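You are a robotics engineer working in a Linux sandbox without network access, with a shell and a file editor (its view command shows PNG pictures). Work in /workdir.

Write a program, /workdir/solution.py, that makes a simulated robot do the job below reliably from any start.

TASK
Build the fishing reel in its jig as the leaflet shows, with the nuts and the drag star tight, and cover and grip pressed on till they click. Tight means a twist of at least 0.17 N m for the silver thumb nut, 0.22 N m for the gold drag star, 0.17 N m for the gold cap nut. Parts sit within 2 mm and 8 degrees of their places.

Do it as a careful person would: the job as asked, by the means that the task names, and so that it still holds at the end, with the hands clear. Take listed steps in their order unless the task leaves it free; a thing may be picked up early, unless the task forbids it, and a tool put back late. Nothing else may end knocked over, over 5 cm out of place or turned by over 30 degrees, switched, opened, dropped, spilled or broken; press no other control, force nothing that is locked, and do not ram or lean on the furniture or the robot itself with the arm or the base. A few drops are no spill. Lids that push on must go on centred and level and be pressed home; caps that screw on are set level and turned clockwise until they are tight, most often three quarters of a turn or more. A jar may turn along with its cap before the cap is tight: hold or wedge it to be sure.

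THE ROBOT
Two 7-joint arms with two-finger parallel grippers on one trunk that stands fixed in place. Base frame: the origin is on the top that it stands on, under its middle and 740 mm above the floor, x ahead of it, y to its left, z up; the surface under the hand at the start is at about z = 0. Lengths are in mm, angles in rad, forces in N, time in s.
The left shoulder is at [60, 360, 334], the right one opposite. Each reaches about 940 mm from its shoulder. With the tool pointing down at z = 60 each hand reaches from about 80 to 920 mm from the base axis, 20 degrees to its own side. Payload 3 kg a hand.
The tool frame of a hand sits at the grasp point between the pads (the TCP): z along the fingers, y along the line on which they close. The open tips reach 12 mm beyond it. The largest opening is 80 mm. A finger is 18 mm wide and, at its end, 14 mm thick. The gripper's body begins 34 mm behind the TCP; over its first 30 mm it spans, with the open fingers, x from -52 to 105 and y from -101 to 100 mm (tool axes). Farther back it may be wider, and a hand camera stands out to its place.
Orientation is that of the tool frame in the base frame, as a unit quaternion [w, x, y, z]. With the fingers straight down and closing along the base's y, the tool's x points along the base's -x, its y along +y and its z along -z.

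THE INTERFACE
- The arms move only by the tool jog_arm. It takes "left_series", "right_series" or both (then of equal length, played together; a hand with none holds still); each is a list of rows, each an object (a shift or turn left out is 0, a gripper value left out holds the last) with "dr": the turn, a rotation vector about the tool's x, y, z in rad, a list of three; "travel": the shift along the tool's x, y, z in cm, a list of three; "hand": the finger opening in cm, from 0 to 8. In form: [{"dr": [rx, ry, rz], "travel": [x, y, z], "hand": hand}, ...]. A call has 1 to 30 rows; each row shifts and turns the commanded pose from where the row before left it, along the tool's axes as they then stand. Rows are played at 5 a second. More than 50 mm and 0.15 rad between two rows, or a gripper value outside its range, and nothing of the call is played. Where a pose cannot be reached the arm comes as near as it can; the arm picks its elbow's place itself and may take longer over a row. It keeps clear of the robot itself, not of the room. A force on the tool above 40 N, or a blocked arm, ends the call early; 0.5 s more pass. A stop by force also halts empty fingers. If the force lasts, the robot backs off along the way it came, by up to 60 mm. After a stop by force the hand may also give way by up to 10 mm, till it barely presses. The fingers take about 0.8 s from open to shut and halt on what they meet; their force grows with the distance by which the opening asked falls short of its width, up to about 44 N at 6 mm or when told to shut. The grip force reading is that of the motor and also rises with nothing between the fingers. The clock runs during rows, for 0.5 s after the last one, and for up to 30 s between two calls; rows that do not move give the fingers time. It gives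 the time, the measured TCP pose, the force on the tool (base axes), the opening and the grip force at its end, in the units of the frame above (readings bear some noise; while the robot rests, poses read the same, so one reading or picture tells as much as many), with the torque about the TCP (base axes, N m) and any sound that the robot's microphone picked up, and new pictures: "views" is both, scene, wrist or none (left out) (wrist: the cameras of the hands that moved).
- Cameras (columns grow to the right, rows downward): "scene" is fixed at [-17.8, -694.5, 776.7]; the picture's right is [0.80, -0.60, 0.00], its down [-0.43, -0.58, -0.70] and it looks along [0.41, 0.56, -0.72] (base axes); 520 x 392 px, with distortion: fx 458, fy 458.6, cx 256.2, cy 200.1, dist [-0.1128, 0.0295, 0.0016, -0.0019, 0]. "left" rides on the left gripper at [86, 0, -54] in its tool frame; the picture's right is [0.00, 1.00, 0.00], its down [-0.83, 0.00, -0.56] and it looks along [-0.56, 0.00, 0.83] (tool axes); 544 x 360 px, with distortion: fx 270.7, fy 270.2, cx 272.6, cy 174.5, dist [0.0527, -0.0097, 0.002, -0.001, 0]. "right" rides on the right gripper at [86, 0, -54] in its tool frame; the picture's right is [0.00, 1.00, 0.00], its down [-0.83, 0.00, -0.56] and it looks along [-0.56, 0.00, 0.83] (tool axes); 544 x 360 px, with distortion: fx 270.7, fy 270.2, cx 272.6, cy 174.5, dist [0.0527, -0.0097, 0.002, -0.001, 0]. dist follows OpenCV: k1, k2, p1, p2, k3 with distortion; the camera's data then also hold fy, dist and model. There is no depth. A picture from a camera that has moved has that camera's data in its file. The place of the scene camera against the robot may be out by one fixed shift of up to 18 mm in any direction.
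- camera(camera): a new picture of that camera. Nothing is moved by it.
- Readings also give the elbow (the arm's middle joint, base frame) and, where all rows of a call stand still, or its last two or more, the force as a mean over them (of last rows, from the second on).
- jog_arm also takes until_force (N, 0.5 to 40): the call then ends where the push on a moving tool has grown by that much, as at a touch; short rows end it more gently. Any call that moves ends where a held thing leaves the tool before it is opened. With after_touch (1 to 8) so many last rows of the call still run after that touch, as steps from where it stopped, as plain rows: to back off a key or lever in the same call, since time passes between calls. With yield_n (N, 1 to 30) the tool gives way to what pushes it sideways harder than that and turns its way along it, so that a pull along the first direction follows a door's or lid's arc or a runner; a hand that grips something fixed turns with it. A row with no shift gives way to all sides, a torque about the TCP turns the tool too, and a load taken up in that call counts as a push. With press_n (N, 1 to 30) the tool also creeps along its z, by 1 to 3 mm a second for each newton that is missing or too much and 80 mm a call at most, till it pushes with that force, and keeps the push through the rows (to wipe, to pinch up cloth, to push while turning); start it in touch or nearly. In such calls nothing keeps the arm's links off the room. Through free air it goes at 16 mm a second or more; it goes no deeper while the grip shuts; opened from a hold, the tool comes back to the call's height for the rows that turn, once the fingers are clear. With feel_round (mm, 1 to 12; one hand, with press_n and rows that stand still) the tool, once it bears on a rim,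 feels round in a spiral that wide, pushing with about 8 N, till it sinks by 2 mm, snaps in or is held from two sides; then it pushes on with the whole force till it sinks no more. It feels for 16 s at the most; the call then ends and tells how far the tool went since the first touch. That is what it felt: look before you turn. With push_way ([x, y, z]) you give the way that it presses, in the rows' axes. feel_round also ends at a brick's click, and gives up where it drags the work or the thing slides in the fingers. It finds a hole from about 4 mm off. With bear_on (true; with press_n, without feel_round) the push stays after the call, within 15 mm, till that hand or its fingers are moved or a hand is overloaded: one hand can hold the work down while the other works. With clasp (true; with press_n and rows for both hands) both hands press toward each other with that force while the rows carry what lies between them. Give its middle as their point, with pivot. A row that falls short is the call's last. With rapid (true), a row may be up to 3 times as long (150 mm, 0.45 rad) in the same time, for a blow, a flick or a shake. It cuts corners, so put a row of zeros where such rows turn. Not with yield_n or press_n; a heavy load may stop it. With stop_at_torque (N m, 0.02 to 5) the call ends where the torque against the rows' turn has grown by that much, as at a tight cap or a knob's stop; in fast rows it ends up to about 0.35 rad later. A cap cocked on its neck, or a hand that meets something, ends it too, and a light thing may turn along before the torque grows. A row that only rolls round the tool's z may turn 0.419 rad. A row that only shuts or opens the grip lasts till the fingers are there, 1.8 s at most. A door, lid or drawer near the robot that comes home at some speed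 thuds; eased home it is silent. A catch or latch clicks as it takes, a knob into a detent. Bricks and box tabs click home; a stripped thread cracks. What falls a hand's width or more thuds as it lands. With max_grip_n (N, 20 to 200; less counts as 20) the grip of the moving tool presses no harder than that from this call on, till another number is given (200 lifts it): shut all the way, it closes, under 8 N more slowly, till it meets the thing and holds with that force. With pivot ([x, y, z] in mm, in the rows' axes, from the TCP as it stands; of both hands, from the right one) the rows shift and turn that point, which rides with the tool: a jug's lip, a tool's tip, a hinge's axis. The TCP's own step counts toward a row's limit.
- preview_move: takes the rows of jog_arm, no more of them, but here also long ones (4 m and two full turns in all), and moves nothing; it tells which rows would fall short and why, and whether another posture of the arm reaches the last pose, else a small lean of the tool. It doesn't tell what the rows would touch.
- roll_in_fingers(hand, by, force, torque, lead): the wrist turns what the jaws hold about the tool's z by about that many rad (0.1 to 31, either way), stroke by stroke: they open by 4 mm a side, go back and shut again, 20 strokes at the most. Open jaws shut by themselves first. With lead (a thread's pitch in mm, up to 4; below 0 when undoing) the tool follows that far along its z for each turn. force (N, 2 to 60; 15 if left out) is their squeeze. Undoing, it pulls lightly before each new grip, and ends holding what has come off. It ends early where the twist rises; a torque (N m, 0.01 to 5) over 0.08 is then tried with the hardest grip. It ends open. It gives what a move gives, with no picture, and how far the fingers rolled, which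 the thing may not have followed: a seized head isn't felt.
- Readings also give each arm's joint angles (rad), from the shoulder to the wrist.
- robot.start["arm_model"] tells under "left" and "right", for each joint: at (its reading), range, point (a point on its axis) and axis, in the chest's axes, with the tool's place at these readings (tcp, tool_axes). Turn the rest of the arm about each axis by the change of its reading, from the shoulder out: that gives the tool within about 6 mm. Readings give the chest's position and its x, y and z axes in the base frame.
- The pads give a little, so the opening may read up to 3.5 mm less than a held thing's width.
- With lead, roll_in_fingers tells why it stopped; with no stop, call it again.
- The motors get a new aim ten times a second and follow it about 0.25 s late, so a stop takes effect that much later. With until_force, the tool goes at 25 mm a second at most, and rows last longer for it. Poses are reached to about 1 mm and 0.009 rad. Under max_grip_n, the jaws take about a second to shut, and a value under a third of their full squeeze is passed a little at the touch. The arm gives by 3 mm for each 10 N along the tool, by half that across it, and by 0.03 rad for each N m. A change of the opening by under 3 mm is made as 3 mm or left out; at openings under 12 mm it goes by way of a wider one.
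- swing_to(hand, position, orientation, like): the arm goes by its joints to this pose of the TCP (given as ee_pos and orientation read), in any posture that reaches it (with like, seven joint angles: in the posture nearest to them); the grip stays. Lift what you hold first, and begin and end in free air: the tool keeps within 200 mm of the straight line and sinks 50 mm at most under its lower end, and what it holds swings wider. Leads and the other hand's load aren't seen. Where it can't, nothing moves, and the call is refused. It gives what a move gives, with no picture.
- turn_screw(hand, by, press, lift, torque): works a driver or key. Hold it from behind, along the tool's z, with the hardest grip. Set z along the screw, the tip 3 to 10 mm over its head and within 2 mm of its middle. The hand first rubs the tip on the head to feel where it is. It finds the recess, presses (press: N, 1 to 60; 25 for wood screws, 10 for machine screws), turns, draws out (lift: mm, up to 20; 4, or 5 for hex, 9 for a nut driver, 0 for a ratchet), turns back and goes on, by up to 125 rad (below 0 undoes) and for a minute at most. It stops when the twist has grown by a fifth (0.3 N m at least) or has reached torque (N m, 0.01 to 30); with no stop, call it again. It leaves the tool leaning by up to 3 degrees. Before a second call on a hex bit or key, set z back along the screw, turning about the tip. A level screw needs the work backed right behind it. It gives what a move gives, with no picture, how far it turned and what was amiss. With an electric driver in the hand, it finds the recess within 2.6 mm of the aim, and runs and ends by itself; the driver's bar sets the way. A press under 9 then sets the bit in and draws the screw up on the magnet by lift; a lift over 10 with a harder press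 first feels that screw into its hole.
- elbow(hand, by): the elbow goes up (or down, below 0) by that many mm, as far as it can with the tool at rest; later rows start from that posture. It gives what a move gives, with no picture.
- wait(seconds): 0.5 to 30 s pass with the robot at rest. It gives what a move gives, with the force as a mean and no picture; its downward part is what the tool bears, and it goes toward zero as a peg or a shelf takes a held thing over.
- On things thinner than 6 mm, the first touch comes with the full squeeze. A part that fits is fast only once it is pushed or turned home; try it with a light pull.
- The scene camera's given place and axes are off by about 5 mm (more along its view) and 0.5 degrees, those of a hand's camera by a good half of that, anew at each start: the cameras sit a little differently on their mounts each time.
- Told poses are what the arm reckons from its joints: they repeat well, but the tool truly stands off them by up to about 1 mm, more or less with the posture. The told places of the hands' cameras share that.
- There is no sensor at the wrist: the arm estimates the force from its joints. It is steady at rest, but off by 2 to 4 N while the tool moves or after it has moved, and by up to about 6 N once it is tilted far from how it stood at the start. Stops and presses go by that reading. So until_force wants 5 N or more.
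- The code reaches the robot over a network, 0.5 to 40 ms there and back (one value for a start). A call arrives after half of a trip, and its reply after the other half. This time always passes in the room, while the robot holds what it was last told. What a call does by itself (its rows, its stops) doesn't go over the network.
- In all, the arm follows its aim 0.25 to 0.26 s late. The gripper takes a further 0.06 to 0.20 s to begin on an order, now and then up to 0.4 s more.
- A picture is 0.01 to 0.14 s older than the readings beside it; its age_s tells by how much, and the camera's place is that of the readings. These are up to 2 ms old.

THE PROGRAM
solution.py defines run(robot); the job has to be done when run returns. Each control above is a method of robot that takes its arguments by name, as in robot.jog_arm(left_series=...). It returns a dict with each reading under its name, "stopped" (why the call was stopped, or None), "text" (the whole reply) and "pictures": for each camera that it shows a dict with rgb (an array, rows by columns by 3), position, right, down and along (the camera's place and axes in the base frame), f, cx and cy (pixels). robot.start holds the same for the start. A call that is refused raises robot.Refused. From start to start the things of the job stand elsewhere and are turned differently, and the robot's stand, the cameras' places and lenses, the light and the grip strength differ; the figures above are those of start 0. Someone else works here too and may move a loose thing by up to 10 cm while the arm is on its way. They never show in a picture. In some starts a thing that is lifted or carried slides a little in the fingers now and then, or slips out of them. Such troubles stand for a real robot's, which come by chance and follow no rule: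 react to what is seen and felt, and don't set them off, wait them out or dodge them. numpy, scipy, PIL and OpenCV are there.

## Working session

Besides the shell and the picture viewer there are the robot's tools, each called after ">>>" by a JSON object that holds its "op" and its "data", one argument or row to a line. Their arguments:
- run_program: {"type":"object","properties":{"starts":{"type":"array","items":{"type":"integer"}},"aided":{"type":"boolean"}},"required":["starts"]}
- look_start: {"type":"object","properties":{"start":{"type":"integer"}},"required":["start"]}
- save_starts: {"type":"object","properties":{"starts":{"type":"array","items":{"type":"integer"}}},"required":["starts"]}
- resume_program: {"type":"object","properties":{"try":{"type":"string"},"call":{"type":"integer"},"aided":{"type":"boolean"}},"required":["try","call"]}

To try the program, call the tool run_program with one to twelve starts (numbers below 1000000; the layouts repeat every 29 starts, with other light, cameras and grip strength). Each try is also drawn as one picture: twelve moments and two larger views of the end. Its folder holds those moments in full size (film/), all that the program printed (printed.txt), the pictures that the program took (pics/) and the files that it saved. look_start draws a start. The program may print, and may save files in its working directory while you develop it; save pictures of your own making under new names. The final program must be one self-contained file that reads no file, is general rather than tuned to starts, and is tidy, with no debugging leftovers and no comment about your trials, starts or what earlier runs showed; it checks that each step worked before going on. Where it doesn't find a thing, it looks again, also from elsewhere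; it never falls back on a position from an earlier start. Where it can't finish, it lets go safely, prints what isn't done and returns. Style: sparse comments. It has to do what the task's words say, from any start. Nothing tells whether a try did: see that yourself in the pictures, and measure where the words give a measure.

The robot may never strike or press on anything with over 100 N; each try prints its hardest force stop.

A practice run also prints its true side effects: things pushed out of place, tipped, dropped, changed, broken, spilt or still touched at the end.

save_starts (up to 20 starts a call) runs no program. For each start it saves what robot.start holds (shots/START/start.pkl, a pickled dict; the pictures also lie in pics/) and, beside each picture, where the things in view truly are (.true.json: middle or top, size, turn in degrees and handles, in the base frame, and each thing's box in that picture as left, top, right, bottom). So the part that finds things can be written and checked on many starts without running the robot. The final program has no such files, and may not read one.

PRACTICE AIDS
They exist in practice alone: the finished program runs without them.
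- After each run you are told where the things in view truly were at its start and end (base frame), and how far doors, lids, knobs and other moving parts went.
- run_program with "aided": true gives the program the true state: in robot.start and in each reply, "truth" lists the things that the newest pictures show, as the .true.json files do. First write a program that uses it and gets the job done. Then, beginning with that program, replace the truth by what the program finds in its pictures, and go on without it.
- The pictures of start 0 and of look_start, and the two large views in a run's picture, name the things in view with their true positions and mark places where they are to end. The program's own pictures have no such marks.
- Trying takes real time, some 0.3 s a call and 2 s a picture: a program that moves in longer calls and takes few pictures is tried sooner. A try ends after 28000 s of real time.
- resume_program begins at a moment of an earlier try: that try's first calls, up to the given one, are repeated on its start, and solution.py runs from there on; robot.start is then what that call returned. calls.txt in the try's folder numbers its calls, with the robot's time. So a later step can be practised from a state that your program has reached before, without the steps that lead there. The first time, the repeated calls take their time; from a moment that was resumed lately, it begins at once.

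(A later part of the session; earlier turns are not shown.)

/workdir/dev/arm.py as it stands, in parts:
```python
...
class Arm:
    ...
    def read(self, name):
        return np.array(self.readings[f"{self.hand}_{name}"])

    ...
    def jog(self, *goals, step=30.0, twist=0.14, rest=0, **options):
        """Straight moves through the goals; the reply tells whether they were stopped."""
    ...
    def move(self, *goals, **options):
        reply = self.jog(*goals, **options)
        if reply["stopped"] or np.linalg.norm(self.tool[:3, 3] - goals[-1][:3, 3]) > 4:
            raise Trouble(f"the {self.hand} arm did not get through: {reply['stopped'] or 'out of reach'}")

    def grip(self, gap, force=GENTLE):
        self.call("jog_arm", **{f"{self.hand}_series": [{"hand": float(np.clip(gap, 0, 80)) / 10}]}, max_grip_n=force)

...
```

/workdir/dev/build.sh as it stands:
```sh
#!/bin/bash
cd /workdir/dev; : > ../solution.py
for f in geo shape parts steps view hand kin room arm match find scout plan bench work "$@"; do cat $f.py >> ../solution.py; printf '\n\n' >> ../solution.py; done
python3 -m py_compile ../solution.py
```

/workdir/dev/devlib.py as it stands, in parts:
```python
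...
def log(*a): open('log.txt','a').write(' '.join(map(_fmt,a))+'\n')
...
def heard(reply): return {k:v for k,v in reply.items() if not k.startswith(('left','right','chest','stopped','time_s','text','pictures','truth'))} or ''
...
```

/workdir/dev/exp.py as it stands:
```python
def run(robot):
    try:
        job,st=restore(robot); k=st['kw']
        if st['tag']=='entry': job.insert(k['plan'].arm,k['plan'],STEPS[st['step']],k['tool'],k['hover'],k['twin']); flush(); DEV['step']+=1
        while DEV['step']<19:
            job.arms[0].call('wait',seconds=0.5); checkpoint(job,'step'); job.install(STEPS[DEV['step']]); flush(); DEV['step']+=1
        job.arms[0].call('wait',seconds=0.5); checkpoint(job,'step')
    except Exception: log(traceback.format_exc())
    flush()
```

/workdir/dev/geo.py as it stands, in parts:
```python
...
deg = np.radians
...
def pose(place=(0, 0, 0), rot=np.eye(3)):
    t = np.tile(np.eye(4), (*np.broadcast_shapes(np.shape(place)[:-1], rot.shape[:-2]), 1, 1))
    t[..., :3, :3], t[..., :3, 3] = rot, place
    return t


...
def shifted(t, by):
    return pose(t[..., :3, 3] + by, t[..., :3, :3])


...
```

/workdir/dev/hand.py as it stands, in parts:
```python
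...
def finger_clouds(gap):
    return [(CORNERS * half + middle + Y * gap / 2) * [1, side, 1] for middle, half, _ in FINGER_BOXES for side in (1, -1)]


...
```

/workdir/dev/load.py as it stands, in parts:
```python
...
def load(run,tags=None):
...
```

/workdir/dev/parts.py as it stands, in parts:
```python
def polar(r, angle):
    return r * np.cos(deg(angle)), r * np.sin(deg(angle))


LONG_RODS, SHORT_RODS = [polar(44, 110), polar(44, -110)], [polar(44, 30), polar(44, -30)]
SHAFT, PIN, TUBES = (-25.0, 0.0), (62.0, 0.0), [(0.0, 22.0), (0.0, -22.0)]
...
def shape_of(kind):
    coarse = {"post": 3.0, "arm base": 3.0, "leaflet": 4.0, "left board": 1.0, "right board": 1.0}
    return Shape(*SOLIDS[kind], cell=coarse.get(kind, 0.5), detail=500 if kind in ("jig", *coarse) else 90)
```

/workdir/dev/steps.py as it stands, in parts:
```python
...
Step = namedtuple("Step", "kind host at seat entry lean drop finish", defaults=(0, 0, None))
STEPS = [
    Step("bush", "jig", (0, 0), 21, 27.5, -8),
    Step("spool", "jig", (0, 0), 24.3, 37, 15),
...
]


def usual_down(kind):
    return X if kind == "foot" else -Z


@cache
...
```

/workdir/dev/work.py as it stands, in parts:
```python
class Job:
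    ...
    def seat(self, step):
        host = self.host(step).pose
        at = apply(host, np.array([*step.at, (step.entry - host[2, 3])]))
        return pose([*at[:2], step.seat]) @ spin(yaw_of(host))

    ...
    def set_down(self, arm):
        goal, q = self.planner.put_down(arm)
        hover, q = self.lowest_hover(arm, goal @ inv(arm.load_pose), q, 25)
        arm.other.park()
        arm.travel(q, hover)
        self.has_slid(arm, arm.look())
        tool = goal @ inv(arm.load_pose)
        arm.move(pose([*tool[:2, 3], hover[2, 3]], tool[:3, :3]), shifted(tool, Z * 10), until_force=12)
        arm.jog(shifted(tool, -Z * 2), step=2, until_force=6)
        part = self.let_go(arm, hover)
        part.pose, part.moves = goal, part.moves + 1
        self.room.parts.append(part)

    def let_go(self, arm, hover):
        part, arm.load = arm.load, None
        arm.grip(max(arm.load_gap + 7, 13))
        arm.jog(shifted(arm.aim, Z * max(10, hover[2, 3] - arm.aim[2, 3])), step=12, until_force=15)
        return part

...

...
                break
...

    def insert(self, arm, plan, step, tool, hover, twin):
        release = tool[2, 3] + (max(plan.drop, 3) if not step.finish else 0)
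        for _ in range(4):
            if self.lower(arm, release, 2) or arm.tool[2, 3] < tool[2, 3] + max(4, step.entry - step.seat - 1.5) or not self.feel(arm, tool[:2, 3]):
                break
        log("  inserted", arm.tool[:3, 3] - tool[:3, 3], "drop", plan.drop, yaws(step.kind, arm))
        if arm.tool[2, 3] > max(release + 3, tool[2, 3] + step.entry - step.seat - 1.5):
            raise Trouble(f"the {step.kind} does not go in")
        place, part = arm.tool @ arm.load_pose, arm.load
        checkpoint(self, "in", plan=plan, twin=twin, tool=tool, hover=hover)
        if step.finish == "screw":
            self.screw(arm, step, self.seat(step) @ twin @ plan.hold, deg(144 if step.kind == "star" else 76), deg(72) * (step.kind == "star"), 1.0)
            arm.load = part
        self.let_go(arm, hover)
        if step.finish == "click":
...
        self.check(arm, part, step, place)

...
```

```bash
cd /workdir/runs/; ls | tail -1; cat $(ls | tail -1)/log.txt | grep -v -E "in hand|   px" | cut -c1-230
```

```text
024_start2
resumed entry 7 1130 1505.80 1505.80
   lower 7.58 (1.30 1.00 -0.10) stopped in row 7 (left hand): the force on the tool changed  
   lower 5.58 (1.50 1.60 0.30) stopped in row 3 (left hand): the force on the tool changed  
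  inserted (-0.18 -0.20 5.48) drop 0.00 (((269.00 -40.00 115.00) -65.00 0))
== call 1134 in 7 t 1513.40 real 26.16
   stroke 0.00 76.21 False 0.21 24.10 (0.00 -4.00 -1.20) 3.60 (((269.00 -40.00 115.00) -140.00 0))
   stroke 0.00 75.80 False 0.42 23.70 (-2.10 -2.70 0.20) 5.40 (((270.00 -40.00 115.00) 145.00 1))
   stroke 0.00 75.96 False 0.63 24.10 (1.50 -3.30 1.90) 5.00 (((269.00 -40.00 115.00) 75.00 0))
   stroke 0.00 76.12 False 0.84 23.70 (-0.20 -2.20 2.60) 4.50 (((269.00 -40.00 114.00) -1.00 0))
   stroke 0.00 75.64 False 1.05 23.70 (-2.50 -3.80 3.00) 4.70 (((270.00 -40.00 114.00) -77.00 0))
   stroke 0.00 75.80 False 1.27 24.10 (-1.00 -3.20 1.40) 4.70 (((271.00 -39.00 115.00) -150.00 1))
   stroke 0.00 75.80 False 1.48 24.10 (-0.60 -2.30 3.30) 4.80 (((270.00 -39.00 115.00) 133.00 1))
   stroke 0.00 76.12 False 1.69 23.70 (-2.20 -3.60 2.60) 4.80 (((271.00 -40.00 114.00) 61.00 1))
   stroke 0.00 76.05 False 1.90 24.10 (0.00 -2.70 0.50) 3.20 (((270.00 -39.00 114.00) -14.00 1))
   stroke 0.00 75.96 False 2.11 23.70 (2.70 -0.10 0.50) 2.60 (((269.00 -40.00 113.00) -91.00 0))
   stroke 0.00 76.21 False 2.32 23.70 (-1.10 -2.60 0.80) 3.00 (((270.00 -40.00 113.00) -167.00 0))
   stroke 0.00 75.48 False 2.53 24.10 (-0.80 -2.80 2.60) 3.20 (((270.00 -40.00 113.00) 118.00 0))
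   stroke 0.00 76.21 False 2.74 23.70 (-1.90 -4.10 0.20) 3.40 (((270.00 -40.00 113.00) 42.00 1))
   stroke 0.00 76.38 False 2.95 23.70 (-2.10 -4.80 1.10) 3.00 (((270.00 -39.00 113.00) -33.00 1))
   stroke 0.00 47.77 True 3.09 24.10 (2.50 -0.10 0.90) 2.60 (((270.00 -40.00 112.00) -75.00 1))
   stroke 0.00 76.05 False 3.30 24.10 (0.90 2.00 1.10) 2.10 (((270.00 -41.00 112.00) -151.00 0))
   stroke 0.00 76.12 False 3.51 23.70 (2.10 -0.60 0.70) 1.90 (((269.00 -41.00 111.00) 133.00 0))
   stroke 0.00 76.05 False 3.72 23.70 (1.50 -0.30 0.80) 1.70 (((270.00 -41.00 111.00) 57.00 0))
   stroke 0.00 75.80 False 3.93 24.10 (2.70 -0.70 -3.80) 0.50 (((269.00 -40.00 111.00) -19.00 0))
   stroke 0.00 76.38 False 4.14 24.10 (1.00 -2.60 0.70) 1.20 (((269.00 -40.00 111.00) -96.00 0))
   stroke 0.00 75.64 False 4.35 23.70 (2.40 0.60 0.30) 0.70 (((269.00 -40.00 110.00) -172.00 0))
   stroke 0.00 76.05 False 4.57 24.10 (-2.30 -1.90 1.00) 1.40 (((270.00 -40.00 111.00) 112.00 0))
   stroke 0.00 40.32 True 4.68 23.70 (2.70 -0.70 0.00) 0.80 (((269.00 -40.00 110.00) 73.00 0))
   stroke 0.00 76.38 False 4.89 23.70 (-1.90 -3.40 0.50) 0.50 (((270.00 -40.00 110.00) -3.00 0))
   stroke 0.00 75.55 False 5.10 23.70 (0.30 -3.30 -0.20) 0.10 (((269.00 -40.00 110.00) -79.00 0))
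   stroke 0.00 76.12 False 5.31 24.10 (0.40 -1.30 0.00) 0.30 (((269.00 -40.00 110.00) -155.00 0))
   stroke 0.00 75.80 False 5.52 24.10 (0.30 -2.70 -0.10) 0.20 (((270.00 -40.00 110.00) 130.00 1))
   stroke 0.00 76.21 False 5.73 23.70 (-0.90 -2.20 0.10) -0.90 (((269.00 -40.00 109.00) 53.00 0))
   stroke 0.00 76.05 False 5.94 24.10 (3.10 1.00 -1.40) -1.00 (((269.00 -40.00 109.00) -23.00 0))
   stroke 0.00 71.15 True 6.14 23.70 (1.70 -1.20 2.20) -0.40 (((269.00 -40.00 109.00) -89.00 0))
   stroke 0.00 9.89 True 6.17 23.70 (3.10 -1.10 0.80) -0.50 (((269.00 -40.00 109.00) -98.00 0))
   stroke 0.00 10.25 True 6.20 23.70 (4.40 0.40 -0.20) 0.10 (((268.00 -40.00 109.00) -99.00 0))
   stroke 0.00 12.72 True 6.23 23.70 (3.40 -0.70 0.80) -0.10 (((268.00 -40.00 109.00) -100.00 0))
   stroke 0.00 3.51 True 6.24 23.70 (3.40 0.70 1.20) -0.20 (((268.00 -40.00 109.00) -95.00 0))
   stroke 0.00 4.46 True 6.26 23.70 (3.90 0.20 2.30) -0.40 (((268.00 -40.00 109.00) -94.00 0))
   stroke 0.00 3.37 True 6.27 23.70 (2.80 0.50 1.10) 0.10 (((268.00 -40.00 109.00) -93.00 0))
  check (-1.05 0.63 0.16) (-0.86 -0.68 -0.08) (0.61 2.00) 0.45 best -1 (((-13.02 42.39 108.87) (25.00 25.00 14.00)) ((-17.02 -40.61 108.87) (25.00 25.00 14.00)))
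== call 1322 step 8 t 1804.90 real 816.11
plan pinion (146.06 -109.20 6.06) 0.00 True 1.91 left drop 3.00 hold (0.00 0.00 17.00) lean 30.00 cpu 9.05
pick pinion shift (0.91 0.74 -0.04) tilt 0.00 q (0.36 1.00) (0.21 0.19 0.26)
  gap 0.00 13.60 0.10 (0.12 0.06 -0.14) (0.80 0.20 2.00) None
TROUBLE the pinion is not held as it should be
TROUBLE the pinion was not where it had been seen
plan pinion (179.64 -66.88 6.03) 0.00 True 1.95 left drop 3.00 hold (0.00 0.00 17.00) lean 30.00 cpu 9.83
pick pinion shift (-0.12 -0.01 -0.00) tilt 0.00 q (0.40 2.00) (0.30 0.27 0.27 0.26)
  gap 12.90 13.60 16.70 (-0.33 -0.23 0.19) (0.00 0.30 1.50) None
  host head plate (-0.11 -0.12 -0.20) (0.00 0.01 -0.74) (0.28 0.26)
== call 1381 entry 8 t 1901.10 real 918.90
   lower 0.43 (1.20 -0.30 1.80)  
  inserted (-0.28 -0.06 3.43) drop 3.00 (((285.00 1.00 110.00) 156.00 0))
== call 1382 in 8 t 1903.50 real 924.75
  check (0.19 0.31 2.23) (-0.08 0.25 -0.03) (0.36 1.39) 0.31 best 2 (((-0.02 0.39 107.87) (14.00 14.00 12.00)))
== call 1390 step 9 t 1916.50 real 938.75
plan gear (509.50 -439.82 5.12) 0.00 True 2.88 right drop 18.00 hold (0.00 0.00 17.00) lean 30.00 cpu 21.84
pick gear shift (0.47 -0.20 0.13) tilt 0.00 q (0.70 2.00) (0.35 0.35 0.27 0.31)
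  gap 33.30 34 18.70 (0.08 -0.08 0.33) (-1.20 -1.60 -0.30) None
  host head plate (0.05 0.21 0.22) (-0.01 0.01 -0.20) (0.40 0.36)
== call 1418 entry 9 t 1974.50 real 1014.92
   lower -0.55 (-1.00 0.50 -0.90)  
  inserted (-0.24 0.42 17.45) drop 18.00 (((260.00 2.00 122.00) 15.00 0))
== call 1419 in 9 t 1978.90 real 1023.01
  check (0.20 -0.23 2.58) (0.01 -1.30 -0.08) (0.55 1.22) 0.31 best 2 (((-25.02 1.39 106.87) (34.00 34.00 10.00)))
== call 1428 step 10 t 1991.80 real 1034.29
plan black washer (350.23 -279.41 19.23) 0.00 True 1.07 right drop 10.00 hold (6.00 0.00 9.50) lean 30.00 cpu 4.45
pick black washer shift (-0.33 -0.02 0.22) tilt 0.00 q (0.78 2.00) (0.34 0.45 0.46 0.41)
  gap 28.90 30 17.50 (-0.04 0.14 0.67) (-0.80 0.50 -0.30) None
  host head plate (-0.14 0.13 0.11) (0.00 0.00 -0.26) (0.45 0.38)
== call 1455 entry 10 t 2027.80 real 1080.48
   lower -0.80 (-1.50 -0.40 -0.30)  
  inserted (0.07 0.42 9.20) drop 10.00 (((260.00 2.00 120.00) -81.00 0))
== call 1456 in 10 t 2032.00 real 1088.28
  check (-0.43 0.52 2.07) (-0.11 0.43 0.06) (0.46 1.00) 0.49 best 3 (((-25.02 1.39 112.87) (30.00 30.00 3.00)))
== call 1464 step 11 t 2044.40 real 1100.30
plan steel washer (349.67 -209.58 19.60) 0.00 True 0.99 right drop 6.00 hold (6.00 0.00 9.50) lean 30.00 cpu 3.98
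pick steel washer shift (0.55 0.18 0.34) tilt 0.00 q (0.81 2.00) (0.42 0.41 0.40 0.44)
  gap 29.20 30 19.00 (-0.06 -0.02 0.35) (-0.40 1.00 0.10) None
  host head plate (0.02 0.01 0.07) (0.00 0.00 -0.10) (0.45 0.41)
== call 1490 entry 11 t 2078.30 real 1145.94
   lower -0.66 (-0.50 -1.40 0.00)  
  inserted (-0.18 0.05 5.34) drop 6.00 (((260.00 2.00 119.00) -52.00 0))
== call 1491 in 11 t 2082.70 real 1154.91
  check (-0.18 -0.22 2.84) (0.15 -0.92 -0.01) (0.60 0.98) 0.53 best 3 (((-25.02 1.39 115.87) (30.00 30.00 3.00)))
== call 1499 step 12 t 2095.20 real 1168.33
plan black washer (349.72 -139.60 19.27) 0.00 True 0.77 right drop 6.00 hold (6.00 0.00 9.50) lean 30.00 cpu 3.10
pick black washer shift (0.35 0.41 0.20) tilt 0.00 q (0.79 2.00) (0.33 0.54 0.50 0.38)
  gap 29.20 30 17.70 (-0.24 -0.02 0.34) (-0.90 1.00 0.00) None
  host head plate (-0.11 0.09 0.38) (0.00 0.00 -0.22) (0.40 0.35)
== call 1524 entry 12 t 2125.70 real 1209.74
   lower -0.08 (0.20 -0.60 0.60)  
  inserted (0.11 0.37 5.92) drop 6.00 (((260.00 3.00 122.00) -60.00 0) ((260.00 2.00 113.00) -82.00 0))
== call 1525 in 12 t 2129.60 real 1216.87
  check (-0.19 0.32 2.11) (-0.05 -0.03 0.05) (0.65 0.90) 0.55 best 2 (((-25.02 2.39 117.87) (30.00 30.00 3.00)) ((-25.02 1.39 112.87) (30.00 30.00 3.00)))
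== call 1533 step 13 t 2142.40 real 1230.00
plan sleeve (184.75 -311.73 8.50) 0.00 True 3.88 left drop 0.00 hold (3.00 0.00 20.50) lean 45.00 cpu 3.41
pick sleeve shift (-0.00 0.68 0.15) tilt 0.00 q (0.76 2.00) (0.32 0.23 0.39 0.37)
  gap 17.00 18 18.90 (0.23 -0.02 -0.12) (3.50 -1.60 0.80) None
  host head plate (0.07 0.12 -0.70) (-0.00 0.01 -0.16) (0.39 0.26)
== call 1565 entry 13 t 2183.20 real 1277.53
   lower -0.35 (1.90 1.80 2.50)  
  inserted (-0.06 -0.07 2.65) drop 0.00 (((259.00 2.00 131.00) 34.00 0))
== call 1566 in 13 t 2187.20 real 1284.14
  check (-0.56 0.03 2.45) (-0.85 -0.79 0.03) (0.53 1.97) 0.33 best 2 (((-26.02 1.39 127.87) (30.00 30.00 17.00)))
== call 1575 step 14 t 2200.00 real 1298.52
```

```bash
cd /workdir/dev
python3 - <<'E'
s=open('steps.py').read()
a=s.index('    Step("bush"'); b=s.index(']\n\n\ndef usual_down')
s=s[:a]+'''    Step("bush", "jig", (0, 0), 21, 27.5, -8),
    Step("spool", "jig", (0, 0), 24.3, 37, 15),
    Step("foot", "jig", (polar(44, 30)[0], 0), 27.6, 97.5, 60, 50),
    *(Step("pillar", "jig", at, 27.6, 111, 15, 25) for at in LONG_RODS),
    Step("head plate", "jig", (0, 0), 91.7, 116, 15),
    *(Step("nut", "head plate", at, 101.7, 111, finish="screw") for at in LONG_RODS),
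    Step("pinion", "head plate", (0, 0), 101.7, 116, 30, 3),
    Step("gear", "head plate", SHAFT, 101.7, 150, 30, 20),
    Step("black washer", "head plate", SHAFT, 111.7, 150, 30, 15),
    Step("steel washer", "head plate", SHAFT, 114.2, 150, 30, 15),
    Step("black washer", "head plate", SHAFT, 117, 150, 30, 15),
    Step("sleeve", "head plate", SHAFT, 119.5, 150, 30, 10),
    Step("cover", "head plate", SHAFT, 101.7, 116, 15, finish="click"),
    Step("star", "head plate", SHAFT, 136.5, 150, finish="screw"),
    Step("crank", "head plate", SHAFT, 150, 157.5, 15),
    Step("cap", "head plate", SHAFT, 158, 166.6, finish="screw"),
    Step("grip", "crank", PIN, 158, 179.5, finish="click"),
'''+s[b:]
open('steps.py','w').write(s)
s=open('work.py').read()
s=s.replace('''    def insert(self''','''    def press(self, arm, step, gap):
        """Push the part home with the fingertips."""
        top = self.seat(step)[:3, 3] + Z * shape_of(step.kind).high[2]
        tips = np.vstack(finger_clouds(gap)[:2]) @ arm.aim[:3, :3].T
        tool = pose(top - tips[tips[:, 2] < tips[:, 2].min() + 1.5].mean(0), arm.aim[:3, :3])
        arm.grip(gap)
        arm.move(pose([*tool[:2, 3], arm.aim[2, 3]], tool[:3, :3]), until_force=10)
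        arm.jog(tool, step=3, until_force=7)
        for i in range(20):
            reply = arm.jog(shifted(arm.aim, -Z))
            log("   press", arm.tool[:3, 3] - tool[:3, 3], arm.read("contact_force"), heard(reply), reply["stopped"])
            if reply["stopped"] or arm.read("contact_force")[2] > 31:
                break
        arm.jog(shifted(arm.aim, Z * 45), step=10)

    def insert(self''')
s=s.replace('''        self.let_go(arm, hover)
        self.check''','''        self.let_go(arm, hover)
        if step.finish == "click":
            self.press(arm, step, 24 * (step.kind == "cover"))
        self.check''')
s=s.replace('deg(76), deg(72) * (step.kind == "star"), 1.0)','deg(144 if step.kind == "star" else 76), deg(72) * (step.kind == "star"), 1.0)')
open('work.py','w').write(s)
E
sed -i 's/<14:/<19:/' exp.py; ./build.sh devlib exp
```

```text
(no output)
```

>>> {"op": "resume_program", "data": {
  "try": "024_start2",
  "call": 1575,
  "aided": true
}}

```text
start 2: the program ran to its end; ended at 2547 s after 183 calls; force stops 0; side effects: none; picture: runs/025_start2/film.png
truly, at the start (base frame, mm): brass spool bush middle [233.0, 311.0, 8.0], turned -142.0 degrees; green braid spool middle [503.0, 306.0, 46.0], turned -27.0 degrees; reel foot middle [352.0, 301.0, 23.0], turned 59.0 degrees; frame pillar middle [290.0, 242.0, 42.0], turned -89.0 degrees; frame pillar middle [291.0, 187.0, 42.0], turned -89.0 degrees; reel head plate middle [409.0, 152.0, 48.0], turned -89.0 degrees; steel pinion middle [146.0, -110.0, 6.0], turned 53.0 degrees; brass main gear middle [510.0, -441.0, 5.0], turned 46.0 degrees; black drag washer middle [350.0, -140.0, 19.0], turned -90.0 degrees; steel drag washer middle [350.0, -210.0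, 20.0], turned -90.0 degrees; black drag washer middle [350.0, -280.0, 19.0], turned -90.0 degrees; flanged drag sleeve middle [185.0, -312.0, 9.0], turned 101.0 degrees; crank arm middle [433.0, -104.0, 25.0], turned -133.0 degrees; silver thumb nut middle [220.0, 126.0, 7.0], turned -68.0 degrees; silver thumb nut middle [332.0, 407.0, 17.0], turned 109.0 degrees; black gear cover middle [426.0, -5.0, 13.0], turned -144.0 degrees
truly, at the end (base frame, mm): green braid spool middle [284.0, 0.0, 70.0], turned 151.0 degrees; frame pillar middle [270.0, 42.0, 60.0], turned 23.0 degrees; reel head plate middle [284.0, 0.0, 129.0], turned -91.0 degrees; flanged drag sleeve middle [259.0, 1.0, 129.0], turned 37.0 degrees; crank arm middle [433.0, -104.0, 25.0], turned -133.0 degrees; silver thumb nut middle [270.0, 41.0, 109.0], turned 60.0 degrees; silver thumb nut middle [269.0, -41.0, 109.0], turned -90.0 degrees; black gear cover middle [266.0, 0.0, 114.0], turned -90.0 degrees; gold drag star middle [260.0, 2.0, 145.0], turned 56.0 degrees; black crank grip middle [360.0, -335.0, 26.0], turned -121.0 degrees; reel tail plate middle [284.0, 0.0, 62.0], turned -90.0 degrees; parts board middle [362.0, 249.0, 17.0], turned -89.0 degrees; parts board middle [355.0, -265.0, 11.0], turned -90.0 degrees; leaflet middle [589.0, 0.0, 133.0], turned -90.0 degrees
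```

```bash
cd /workdir/runs/; ls | tail -1; cat $(ls | tail -1)/log.txt | grep -v -E "in hand|   px" | cut -c1-200
```

```text
025_start2
resumed step 14 1575 2200.00 2198.80
== call 1576 step 14 t 2202.40 real 1304.96
plan cover (425.60 -4.94 12.44) 0.00 False 1.00 left drop 0.00 hold (0.00 0.00 17.50) lean 0.00 cpu 41.37
pick cover shift (-0.01 -0.39 0.34) tilt 0.00 q (0.71 2.00) (0.23 0.48 0.37 0.28)
  gap 43.30 43 20.60 (-0.17 0.23 0.08) (3.40 -0.30 1.40) None
plan cover (150.62 -104.60 12.47) 0.00 True 4.27 left drop 0.00 hold (0.00 0.00 31.00) lean 30.00 cpu 9.77
pick cover shift (-0.40 -0.50 0.16) tilt 0.00 q (0.76 1.00) (0.22 0.35 0.49)
  gap 42.50 43 20.40 (-0.24 -0.04 0.00) (4.10 0.80 0.90) None
  host head plate (0.03 0.01 -0.02) (-0.01 0.00 -0.03) (0.40 0.24)
== call 1621 entry 14 t 2297.30 real 1461.71
   lower 1.13 (1.00 0.20 3.10)  
  inserted (0.45 -0.42 1.13) drop 0.00 (((267.00 2.00 115.00) -93.00 0))
== call 1623 in 14 t 2301.00 real 1479.12
   press (0.07 -0.15 1.24) (2.60 1.40 8.50)  None
   press (0.07 -0.55 1.14) (3.50 2.00 11.10)  None
   press (0.07 -0.55 0.94) (2.80 1.00 13.70)  None
   press (-0.23 -0.15 0.14) (1.70 2.00 13.70) {'heard': 'snap'} None
   press (-0.23 -0.15 0.04) (-0.80 2.20 17.00)  None
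   press (-0.23 -0.15 0.04) (-1.70 3.00 20.10)  None
   press (-0.23 -0.15 -0.06) (-2.50 3.70 23.30)  None
   press (-0.13 -0.15 -0.06) (-3.30 4.60 26.50)  None
   press (-0.13 -0.15 -0.16) (-4.20 5.50 29.60)  None
   press (-0.23 -0.15 -0.16) (-2.50 6.00 32.00)  None
  check (-0.14 -0.40 -0.18) (0.53 -0.11 0.24) (0.76 1.15) 0.49 best 0 (((-18.02 1.39 113.87) (43.00 58.00 25.00)))
== call 1645 step 15 t 2328.50 real 1572.58
plan star (288.40 -415.67 16.98) 0.00 True 2.88 right drop 0.00 hold (7.00 0.00 13.00) lean 0.00 cpu 1.05
pick star shift (0.43 -0.62 0.36) tilt 0.00 q (0.74 1.00) (0.30 0.32 0.32 0.36)
  gap 51.10 52 19.50 (-0.09 -0.24 -0.62) (-0.60 -0.60 1.30) None
  host head plate (-0.26 -0.64 0.86) (-0.02 -0.02 0.12) (0.25 0.41)
== call 1675 entry 15 t 2373.10 real 1615.94
   lower 9.58 (0.10 0.10 0.80) stopped in row 8 (right hand): the force on the tool changed 
  inserted (-0.05 0.29 9.58) drop 0.00 (((259.00 0.00 151.00) -97.00 0))
== call 1677 in 15 t 2376.20 real 1628.00
   stroke 0.00 143.95 False 0.40 50.30 (-1.70 0.30 1.90) 7.50 (((258.00 3.00 150.00) 119.00 0))
   stroke 71.95 72.00 False 0.60 50.30 (-0.40 -1.80 2.40) 8.90 (((261.00 3.00 150.00) 47.00 0))
   stroke 71.95 72.00 False 0.80 50.30 (-0.20 -3.40 1.40) 8.60 (((261.00 1.00 150.00) -24.00 0))
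   stroke 71.95 71.91 False 1.00 50.30 (2.80 0.00 2.00) 8.90 (((259.00 0.00 149.00) -96.00 0))
   stroke 71.87 72.41 False 1.20 50.30 (3.80 -1.00 3.30) 8.80 (((257.00 1.00 149.00) -169.00 0))
   stroke 0.28 143.75 False 1.60 50.30 (-0.10 1.00 0.50) 7.20 (((261.00 3.00 149.00) 47.00 0))
   stroke 0.03 144.25 False 2.00 50.30 (3.00 0.10 -0.90) 7.10 (((259.00 -1.00 148.00) -97.00 0))
   stroke 0.28 144.49 False 2.40 50.30 (4.00 1.60 -0.80) 6.40 (((258.00 3.00 148.00) 119.00 0))
   stroke 0.76 143.19 False 2.80 50.30 (-0.10 -3.70 0.80) 6.50 (((261.00 1.00 147.00) -24.00 0))
   stroke 71.95 72.00 False 3.00 50.30 (1.90 -3.20 -0.40) 7.20 (((259.00 0.00 147.00) -96.00 0))
   stroke 71.95 72.16 False 3.20 50.30 (0.20 -5.60 2.30) 5.90 (((257.00 2.00 147.00) -167.00 0))
   stroke 0.11 144.00 False 3.60 50.30 (5.40 -3.20 -0.20) 5.40 (((261.00 3.00 146.00) 49.00 0))
   stroke 0.11 143.68 False 4.00 50.30 (6.70 -2.80 -0.50) 6.20 (((259.00 0.00 146.00) -94.00 0))
   stroke 71.79 72.32 False 4.20 50.30 (5.20 3.00 -0.50) 6.20 (((257.00 1.00 145.00) -167.00 0))
   stroke 0.11 143.84 False 4.60 50.00 (7.70 2.50 -1.00) 4.30 (((259.00 1.00 145.00) 55.00 1))
TROUBLE the right arm did not get through: out of reach
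Traceback (most recent call last):
  File "solution.py", line 1906, in run
    job.arms[0].call('wait',seconds=0.5); checkpoint(job,'step'); job.install(STEPS[DEV['step']]); flush(); DEV['step']+=1
                                                                  ~~~~~~~~~~~^^^^^^^^^^^^^^^^^^^^
  File "solution.py", line 1831, in install
    raise Trouble(f"the {step.kind} is not in place")
<run_path>.Trouble: the star is not in place
```

```bash
cd /workdir
awk '$1>=1675' runs/025_start2/trace.txt | cut -c1-200 | sed -e 's/right jog_arm//' -e "s/'right_series'/n/" | awk 'NR<=14 || NR>=52'
```

```text
  refused left swing_to (225.53 -172.19 135.97) like (1.34 0.57 -0.03 1.74 -0.11 1.35 -0.20) from (1.38 0.33 -0.04 2.20 0.14 0.94 0.19) swing_to was refused: it found no way there; nothing moved
  refused right swing_to (341.02 -359.55 79.13) like (1.23 -0.61 -1.65 2.95 -1.38 0.62 -0.58) from (0.56 -0.62 -0.79 2.39 -0.65 1.29 -0.31) swing_to was refused: it found no way there; nothing moved
1676 2375.3  {n: 10, 'until_force': '8'} -> (264.20 7.40 159.70) q (1.04 -0.06 0.02 2.66 0.01 0.54 0.23) F (0.10 0.10 0.80) gap 51.1  stopped in row 8 (right hand): the force
1677 2376.2  {n: 2} -> (264.20 7.40 159.70) q (1.04 -0.06 0.02 2.66 0.01 0.54 0.23) F (-1.00 -1.80 5.80) gap 51.1  
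1678 2377.6  {n: 1, 'max_grip_n': '20'} -> (264.20 7.40 159.60) q (1.04 -0.06 0.02 2.66 0.01 0.54 0.23) F (-0.20 -0.10 0.60) gap 57.7  
1679 2378.5  {n: 2} -> (264.00 7.20 157.20) q (1.04 -0.05 0.03 2.66 0.01 0.53 0.22) F (-0.40 0.10 0.50) gap 57.7  
1680 2379.9  {n: 1, 'max_grip_n': '200'} -> (263.90 7.30 157.20) q (1.04 -0.05 0.03 2.66 0.01 0.53 0.22) F (-0.40 -0.10 0.70) gap 50.3  
1681 2386.4  {n: 20, 'stop_at_torque': '0.28'} -> (257.90 -5.40 157.00) q (-0.33 -0.64 1.51 2.63 0.95 0.82 2.07) F (-1.70 0.30 1.90) gap 50.3  
1683 2387.8  {n: 1, 'max_grip_n': '20'} -> (258.00 -5.30 158.00) q (-0.33 -0.64 1.50 2.63 0.95 0.82 2.07) F (0.20 -0.10 1.70) gap 57.4  
1684 2390.7  {n: 12} -> (265.70 -1.40 158.60) q (-0.32 -0.39 1.46 2.64 0.66 0.67 0.99) F (-0.90 0.10 0.60) gap 57.4  
1685 2392.2  {n: 1, 'max_grip_n': '200'} -> (265.60 -1.50 158.50) q (-0.32 -0.40 1.46 2.64 0.66 0.67 1.00) F (-1.30 -0.10 0.60) gap 50.3  
1686 2396.3  {n: 10, 'stop_at_torque': '0.28'} -> (257.80 -5.20 158.40) q (-0.34 -0.71 1.51 2.62 1.00 0.88 2.04) F (-0.40 -1.80 2.40) gap 50.3  
1688 2397.3  {n: 1, 'max_grip_n': '20'} -> (257.80 -5.40 157.10) q (-0.35 -0.71 1.51 2.62 1.00 0.88 2.04) F (0.30 0.30 0.00) gap 57.4  
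1689 2400.2  {n: 12} -> (265.40 0.20 159.00) q (-0.33 -0.43 1.48 2.63 0.71 0.68 0.97) F (0.50 -0.50 -0.70) gap 57.4  
1736 2503.2  {n: 20, 'stop_at_torque': '0.28'} -> (258.10 -5.30 154.90) q (-0.35 -0.70 1.52 2.62 1.01 0.86 2.04) F (5.40 -3.20 -0.20) gap 50.3  
1738 2504.5  {n: 1, 'max_grip_n': '20'} -> (258.10 -5.40 154.80) q (-0.35 -0.70 1.52 2.63 1.01 0.85 2.04) F (1.00 0.00 -0.70) gap 57.4  
1739 2509.2  {n: 21} -> (262.00 8.70 156.20) q (-0.23 -0.17 1.34 2.65 0.33 0.56 -0.02) F (-0.20 -0.60 -1.40) gap 57.4  
1740 2510.7  {n: 1, 'max_grip_n': '200'} -> (263.10 8.40 156.50) q (-0.23 -0.16 1.34 2.64 0.33 0.57 -0.01) F (2.00 -3.20 0.00) gap 50.3  
1741 2516.8  {n: 20, 'stop_at_torque': '0.28'} -> (257.90 -4.70 155.70) q (-0.35 -0.70 1.52 2.62 1.00 0.86 2.04) F (6.70 -2.80 -0.50) gap 50.3  
1743 2518.6  {n: 1, 'max_grip_n': '20'} -> (258.10 -4.80 155.60) q (-0.35 -0.70 1.52 2.62 1.00 0.86 2.04) F (-0.30 -0.70 -0.50) gap 57.4  
1744 2521.5  {n: 12} -> (263.40 0.40 155.90) q (-0.34 -0.41 1.49 2.63 0.71 0.67 0.96) F (-0.50 -1.20 -0.90) gap 57.4  
1745 2522.9  {n: 1, 'max_grip_n': '200'} -> (263.30 0.50 155.80) q (-0.34 -0.41 1.49 2.63 0.71 0.67 0.96) F (-0.90 -1.00 -0.60) gap 50.3  
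1746 2526.6  {n: 10, 'stop_at_torque': '0.28'} -> (258.10 -3.10 155.70) q (-0.35 -0.69 1.52 2.62 1.00 0.85 2.04) F (5.20 3.00 -0.50) gap 50.3  
1748 2528.4  {n: 1, 'max_grip_n': '20'} -> (258.50 -2.80 155.50) q (-0.36 -0.69 1.53 2.62 1.00 0.86 2.04) F (-0.40 -0.80 -1.70) gap 57.4  
1749 2533.1  {n: 21} -> (261.20 6.30 154.00) q (-0.23 -0.17 1.34 2.65 0.33 0.55 -0.01) F (-1.40 -1.20 -1.40) gap 57.4  
1750 2534.5  {n: 1, 'max_grip_n': '200'} -> (261.40 6.20 154.10) q (-0.23 -0.17 1.34 2.66 0.33 0.55 -0.01) F (2.30 -0.50 -1.20) gap 50.3  
1751 2539.0  {n: 20, 'stop_at_torque': '0.28'} -> (257.20 -5.00 153.80) q (-0.35 -0.69 1.53 2.63 1.00 0.84 2.04) F (7.70 2.50 -1.00) gap 50.0  
1753 2540.8  {n: 1, 'max_grip_n': '20'} -> (258.10 -4.60 153.60) q (-0.35 -0.68 1.53 2.62 1.00 0.85 2.04) F (-0.70 -0.70 -0.10) gap 57.0  
1754 2543.7  {n: 12} -> (261.80 -1.60 155.00) q (-0.33 -0.40 1.48 2.64 0.69 0.67 0.96) F (-0.30 -1.10 1.30) gap 57.0  
1755 2544.6  {n: 1, 'max_grip_n': '20'} -> (261.80 -1.60 155.00) q (-0.33 -0.40 1.48 2.64 0.69 0.67 0.96) F (-0.40 -1.00 1.30) gap 64.0  
1756 2546.8  {n: 4, 'until_force': '15'} -> (262.20 -2.20 195.50) q (-0.16 -0.50 1.27 2.62 0.69 0.82 0.96) F (0.20 -1.30 -1.10) gap 64.0  
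```

```bash
cd /workdir; ls; ls dev; wc -l dev/*.py; cat dev/build.sh
```

```text
__pycache__
dev
pics
runs
shots
solution.py
start0
arm.py
bench.py
build.sh
devlib.py
devrun.py
exp.py
fake.py
find.py
geo.py
hand.py
kin.py
load.py
match.py
mos.py
old
parts.py
plan.py
room.py
scout.py
shape.py
show.py
steps.py
t_find.py
view.py
work.py
   198 dev/arm.py
   120 dev/bench.py
    65 dev/devlib.py
    15 dev/devrun.py
     9 dev/exp.py
    23 dev/fake.py
   167 dev/find.py
    76 dev/geo.py
    65 dev/hand.py
    61 dev/kin.py
    38 dev/load.py
    96 dev/match.py
    12 dev/mos.py
    64 dev/parts.py
   150 dev/plan.py
    82 dev/room.py
    99 dev/scout.py
   163 dev/shape.py
    28 dev/show.py
    57 dev/steps.py
    21 dev/t_find.py
   141 dev/view.py
   264 dev/work.py
  2014 total
#!/bin/bash
cd /workdir/dev; : > ../solution.py
for f in geo shape parts steps view hand kin room arm match find scout plan bench work "$@"; do cat $f.py >> ../solution.py; printf '\n\n' >> ../solution.py; done
python3 -m py_compile ../solution.py
```

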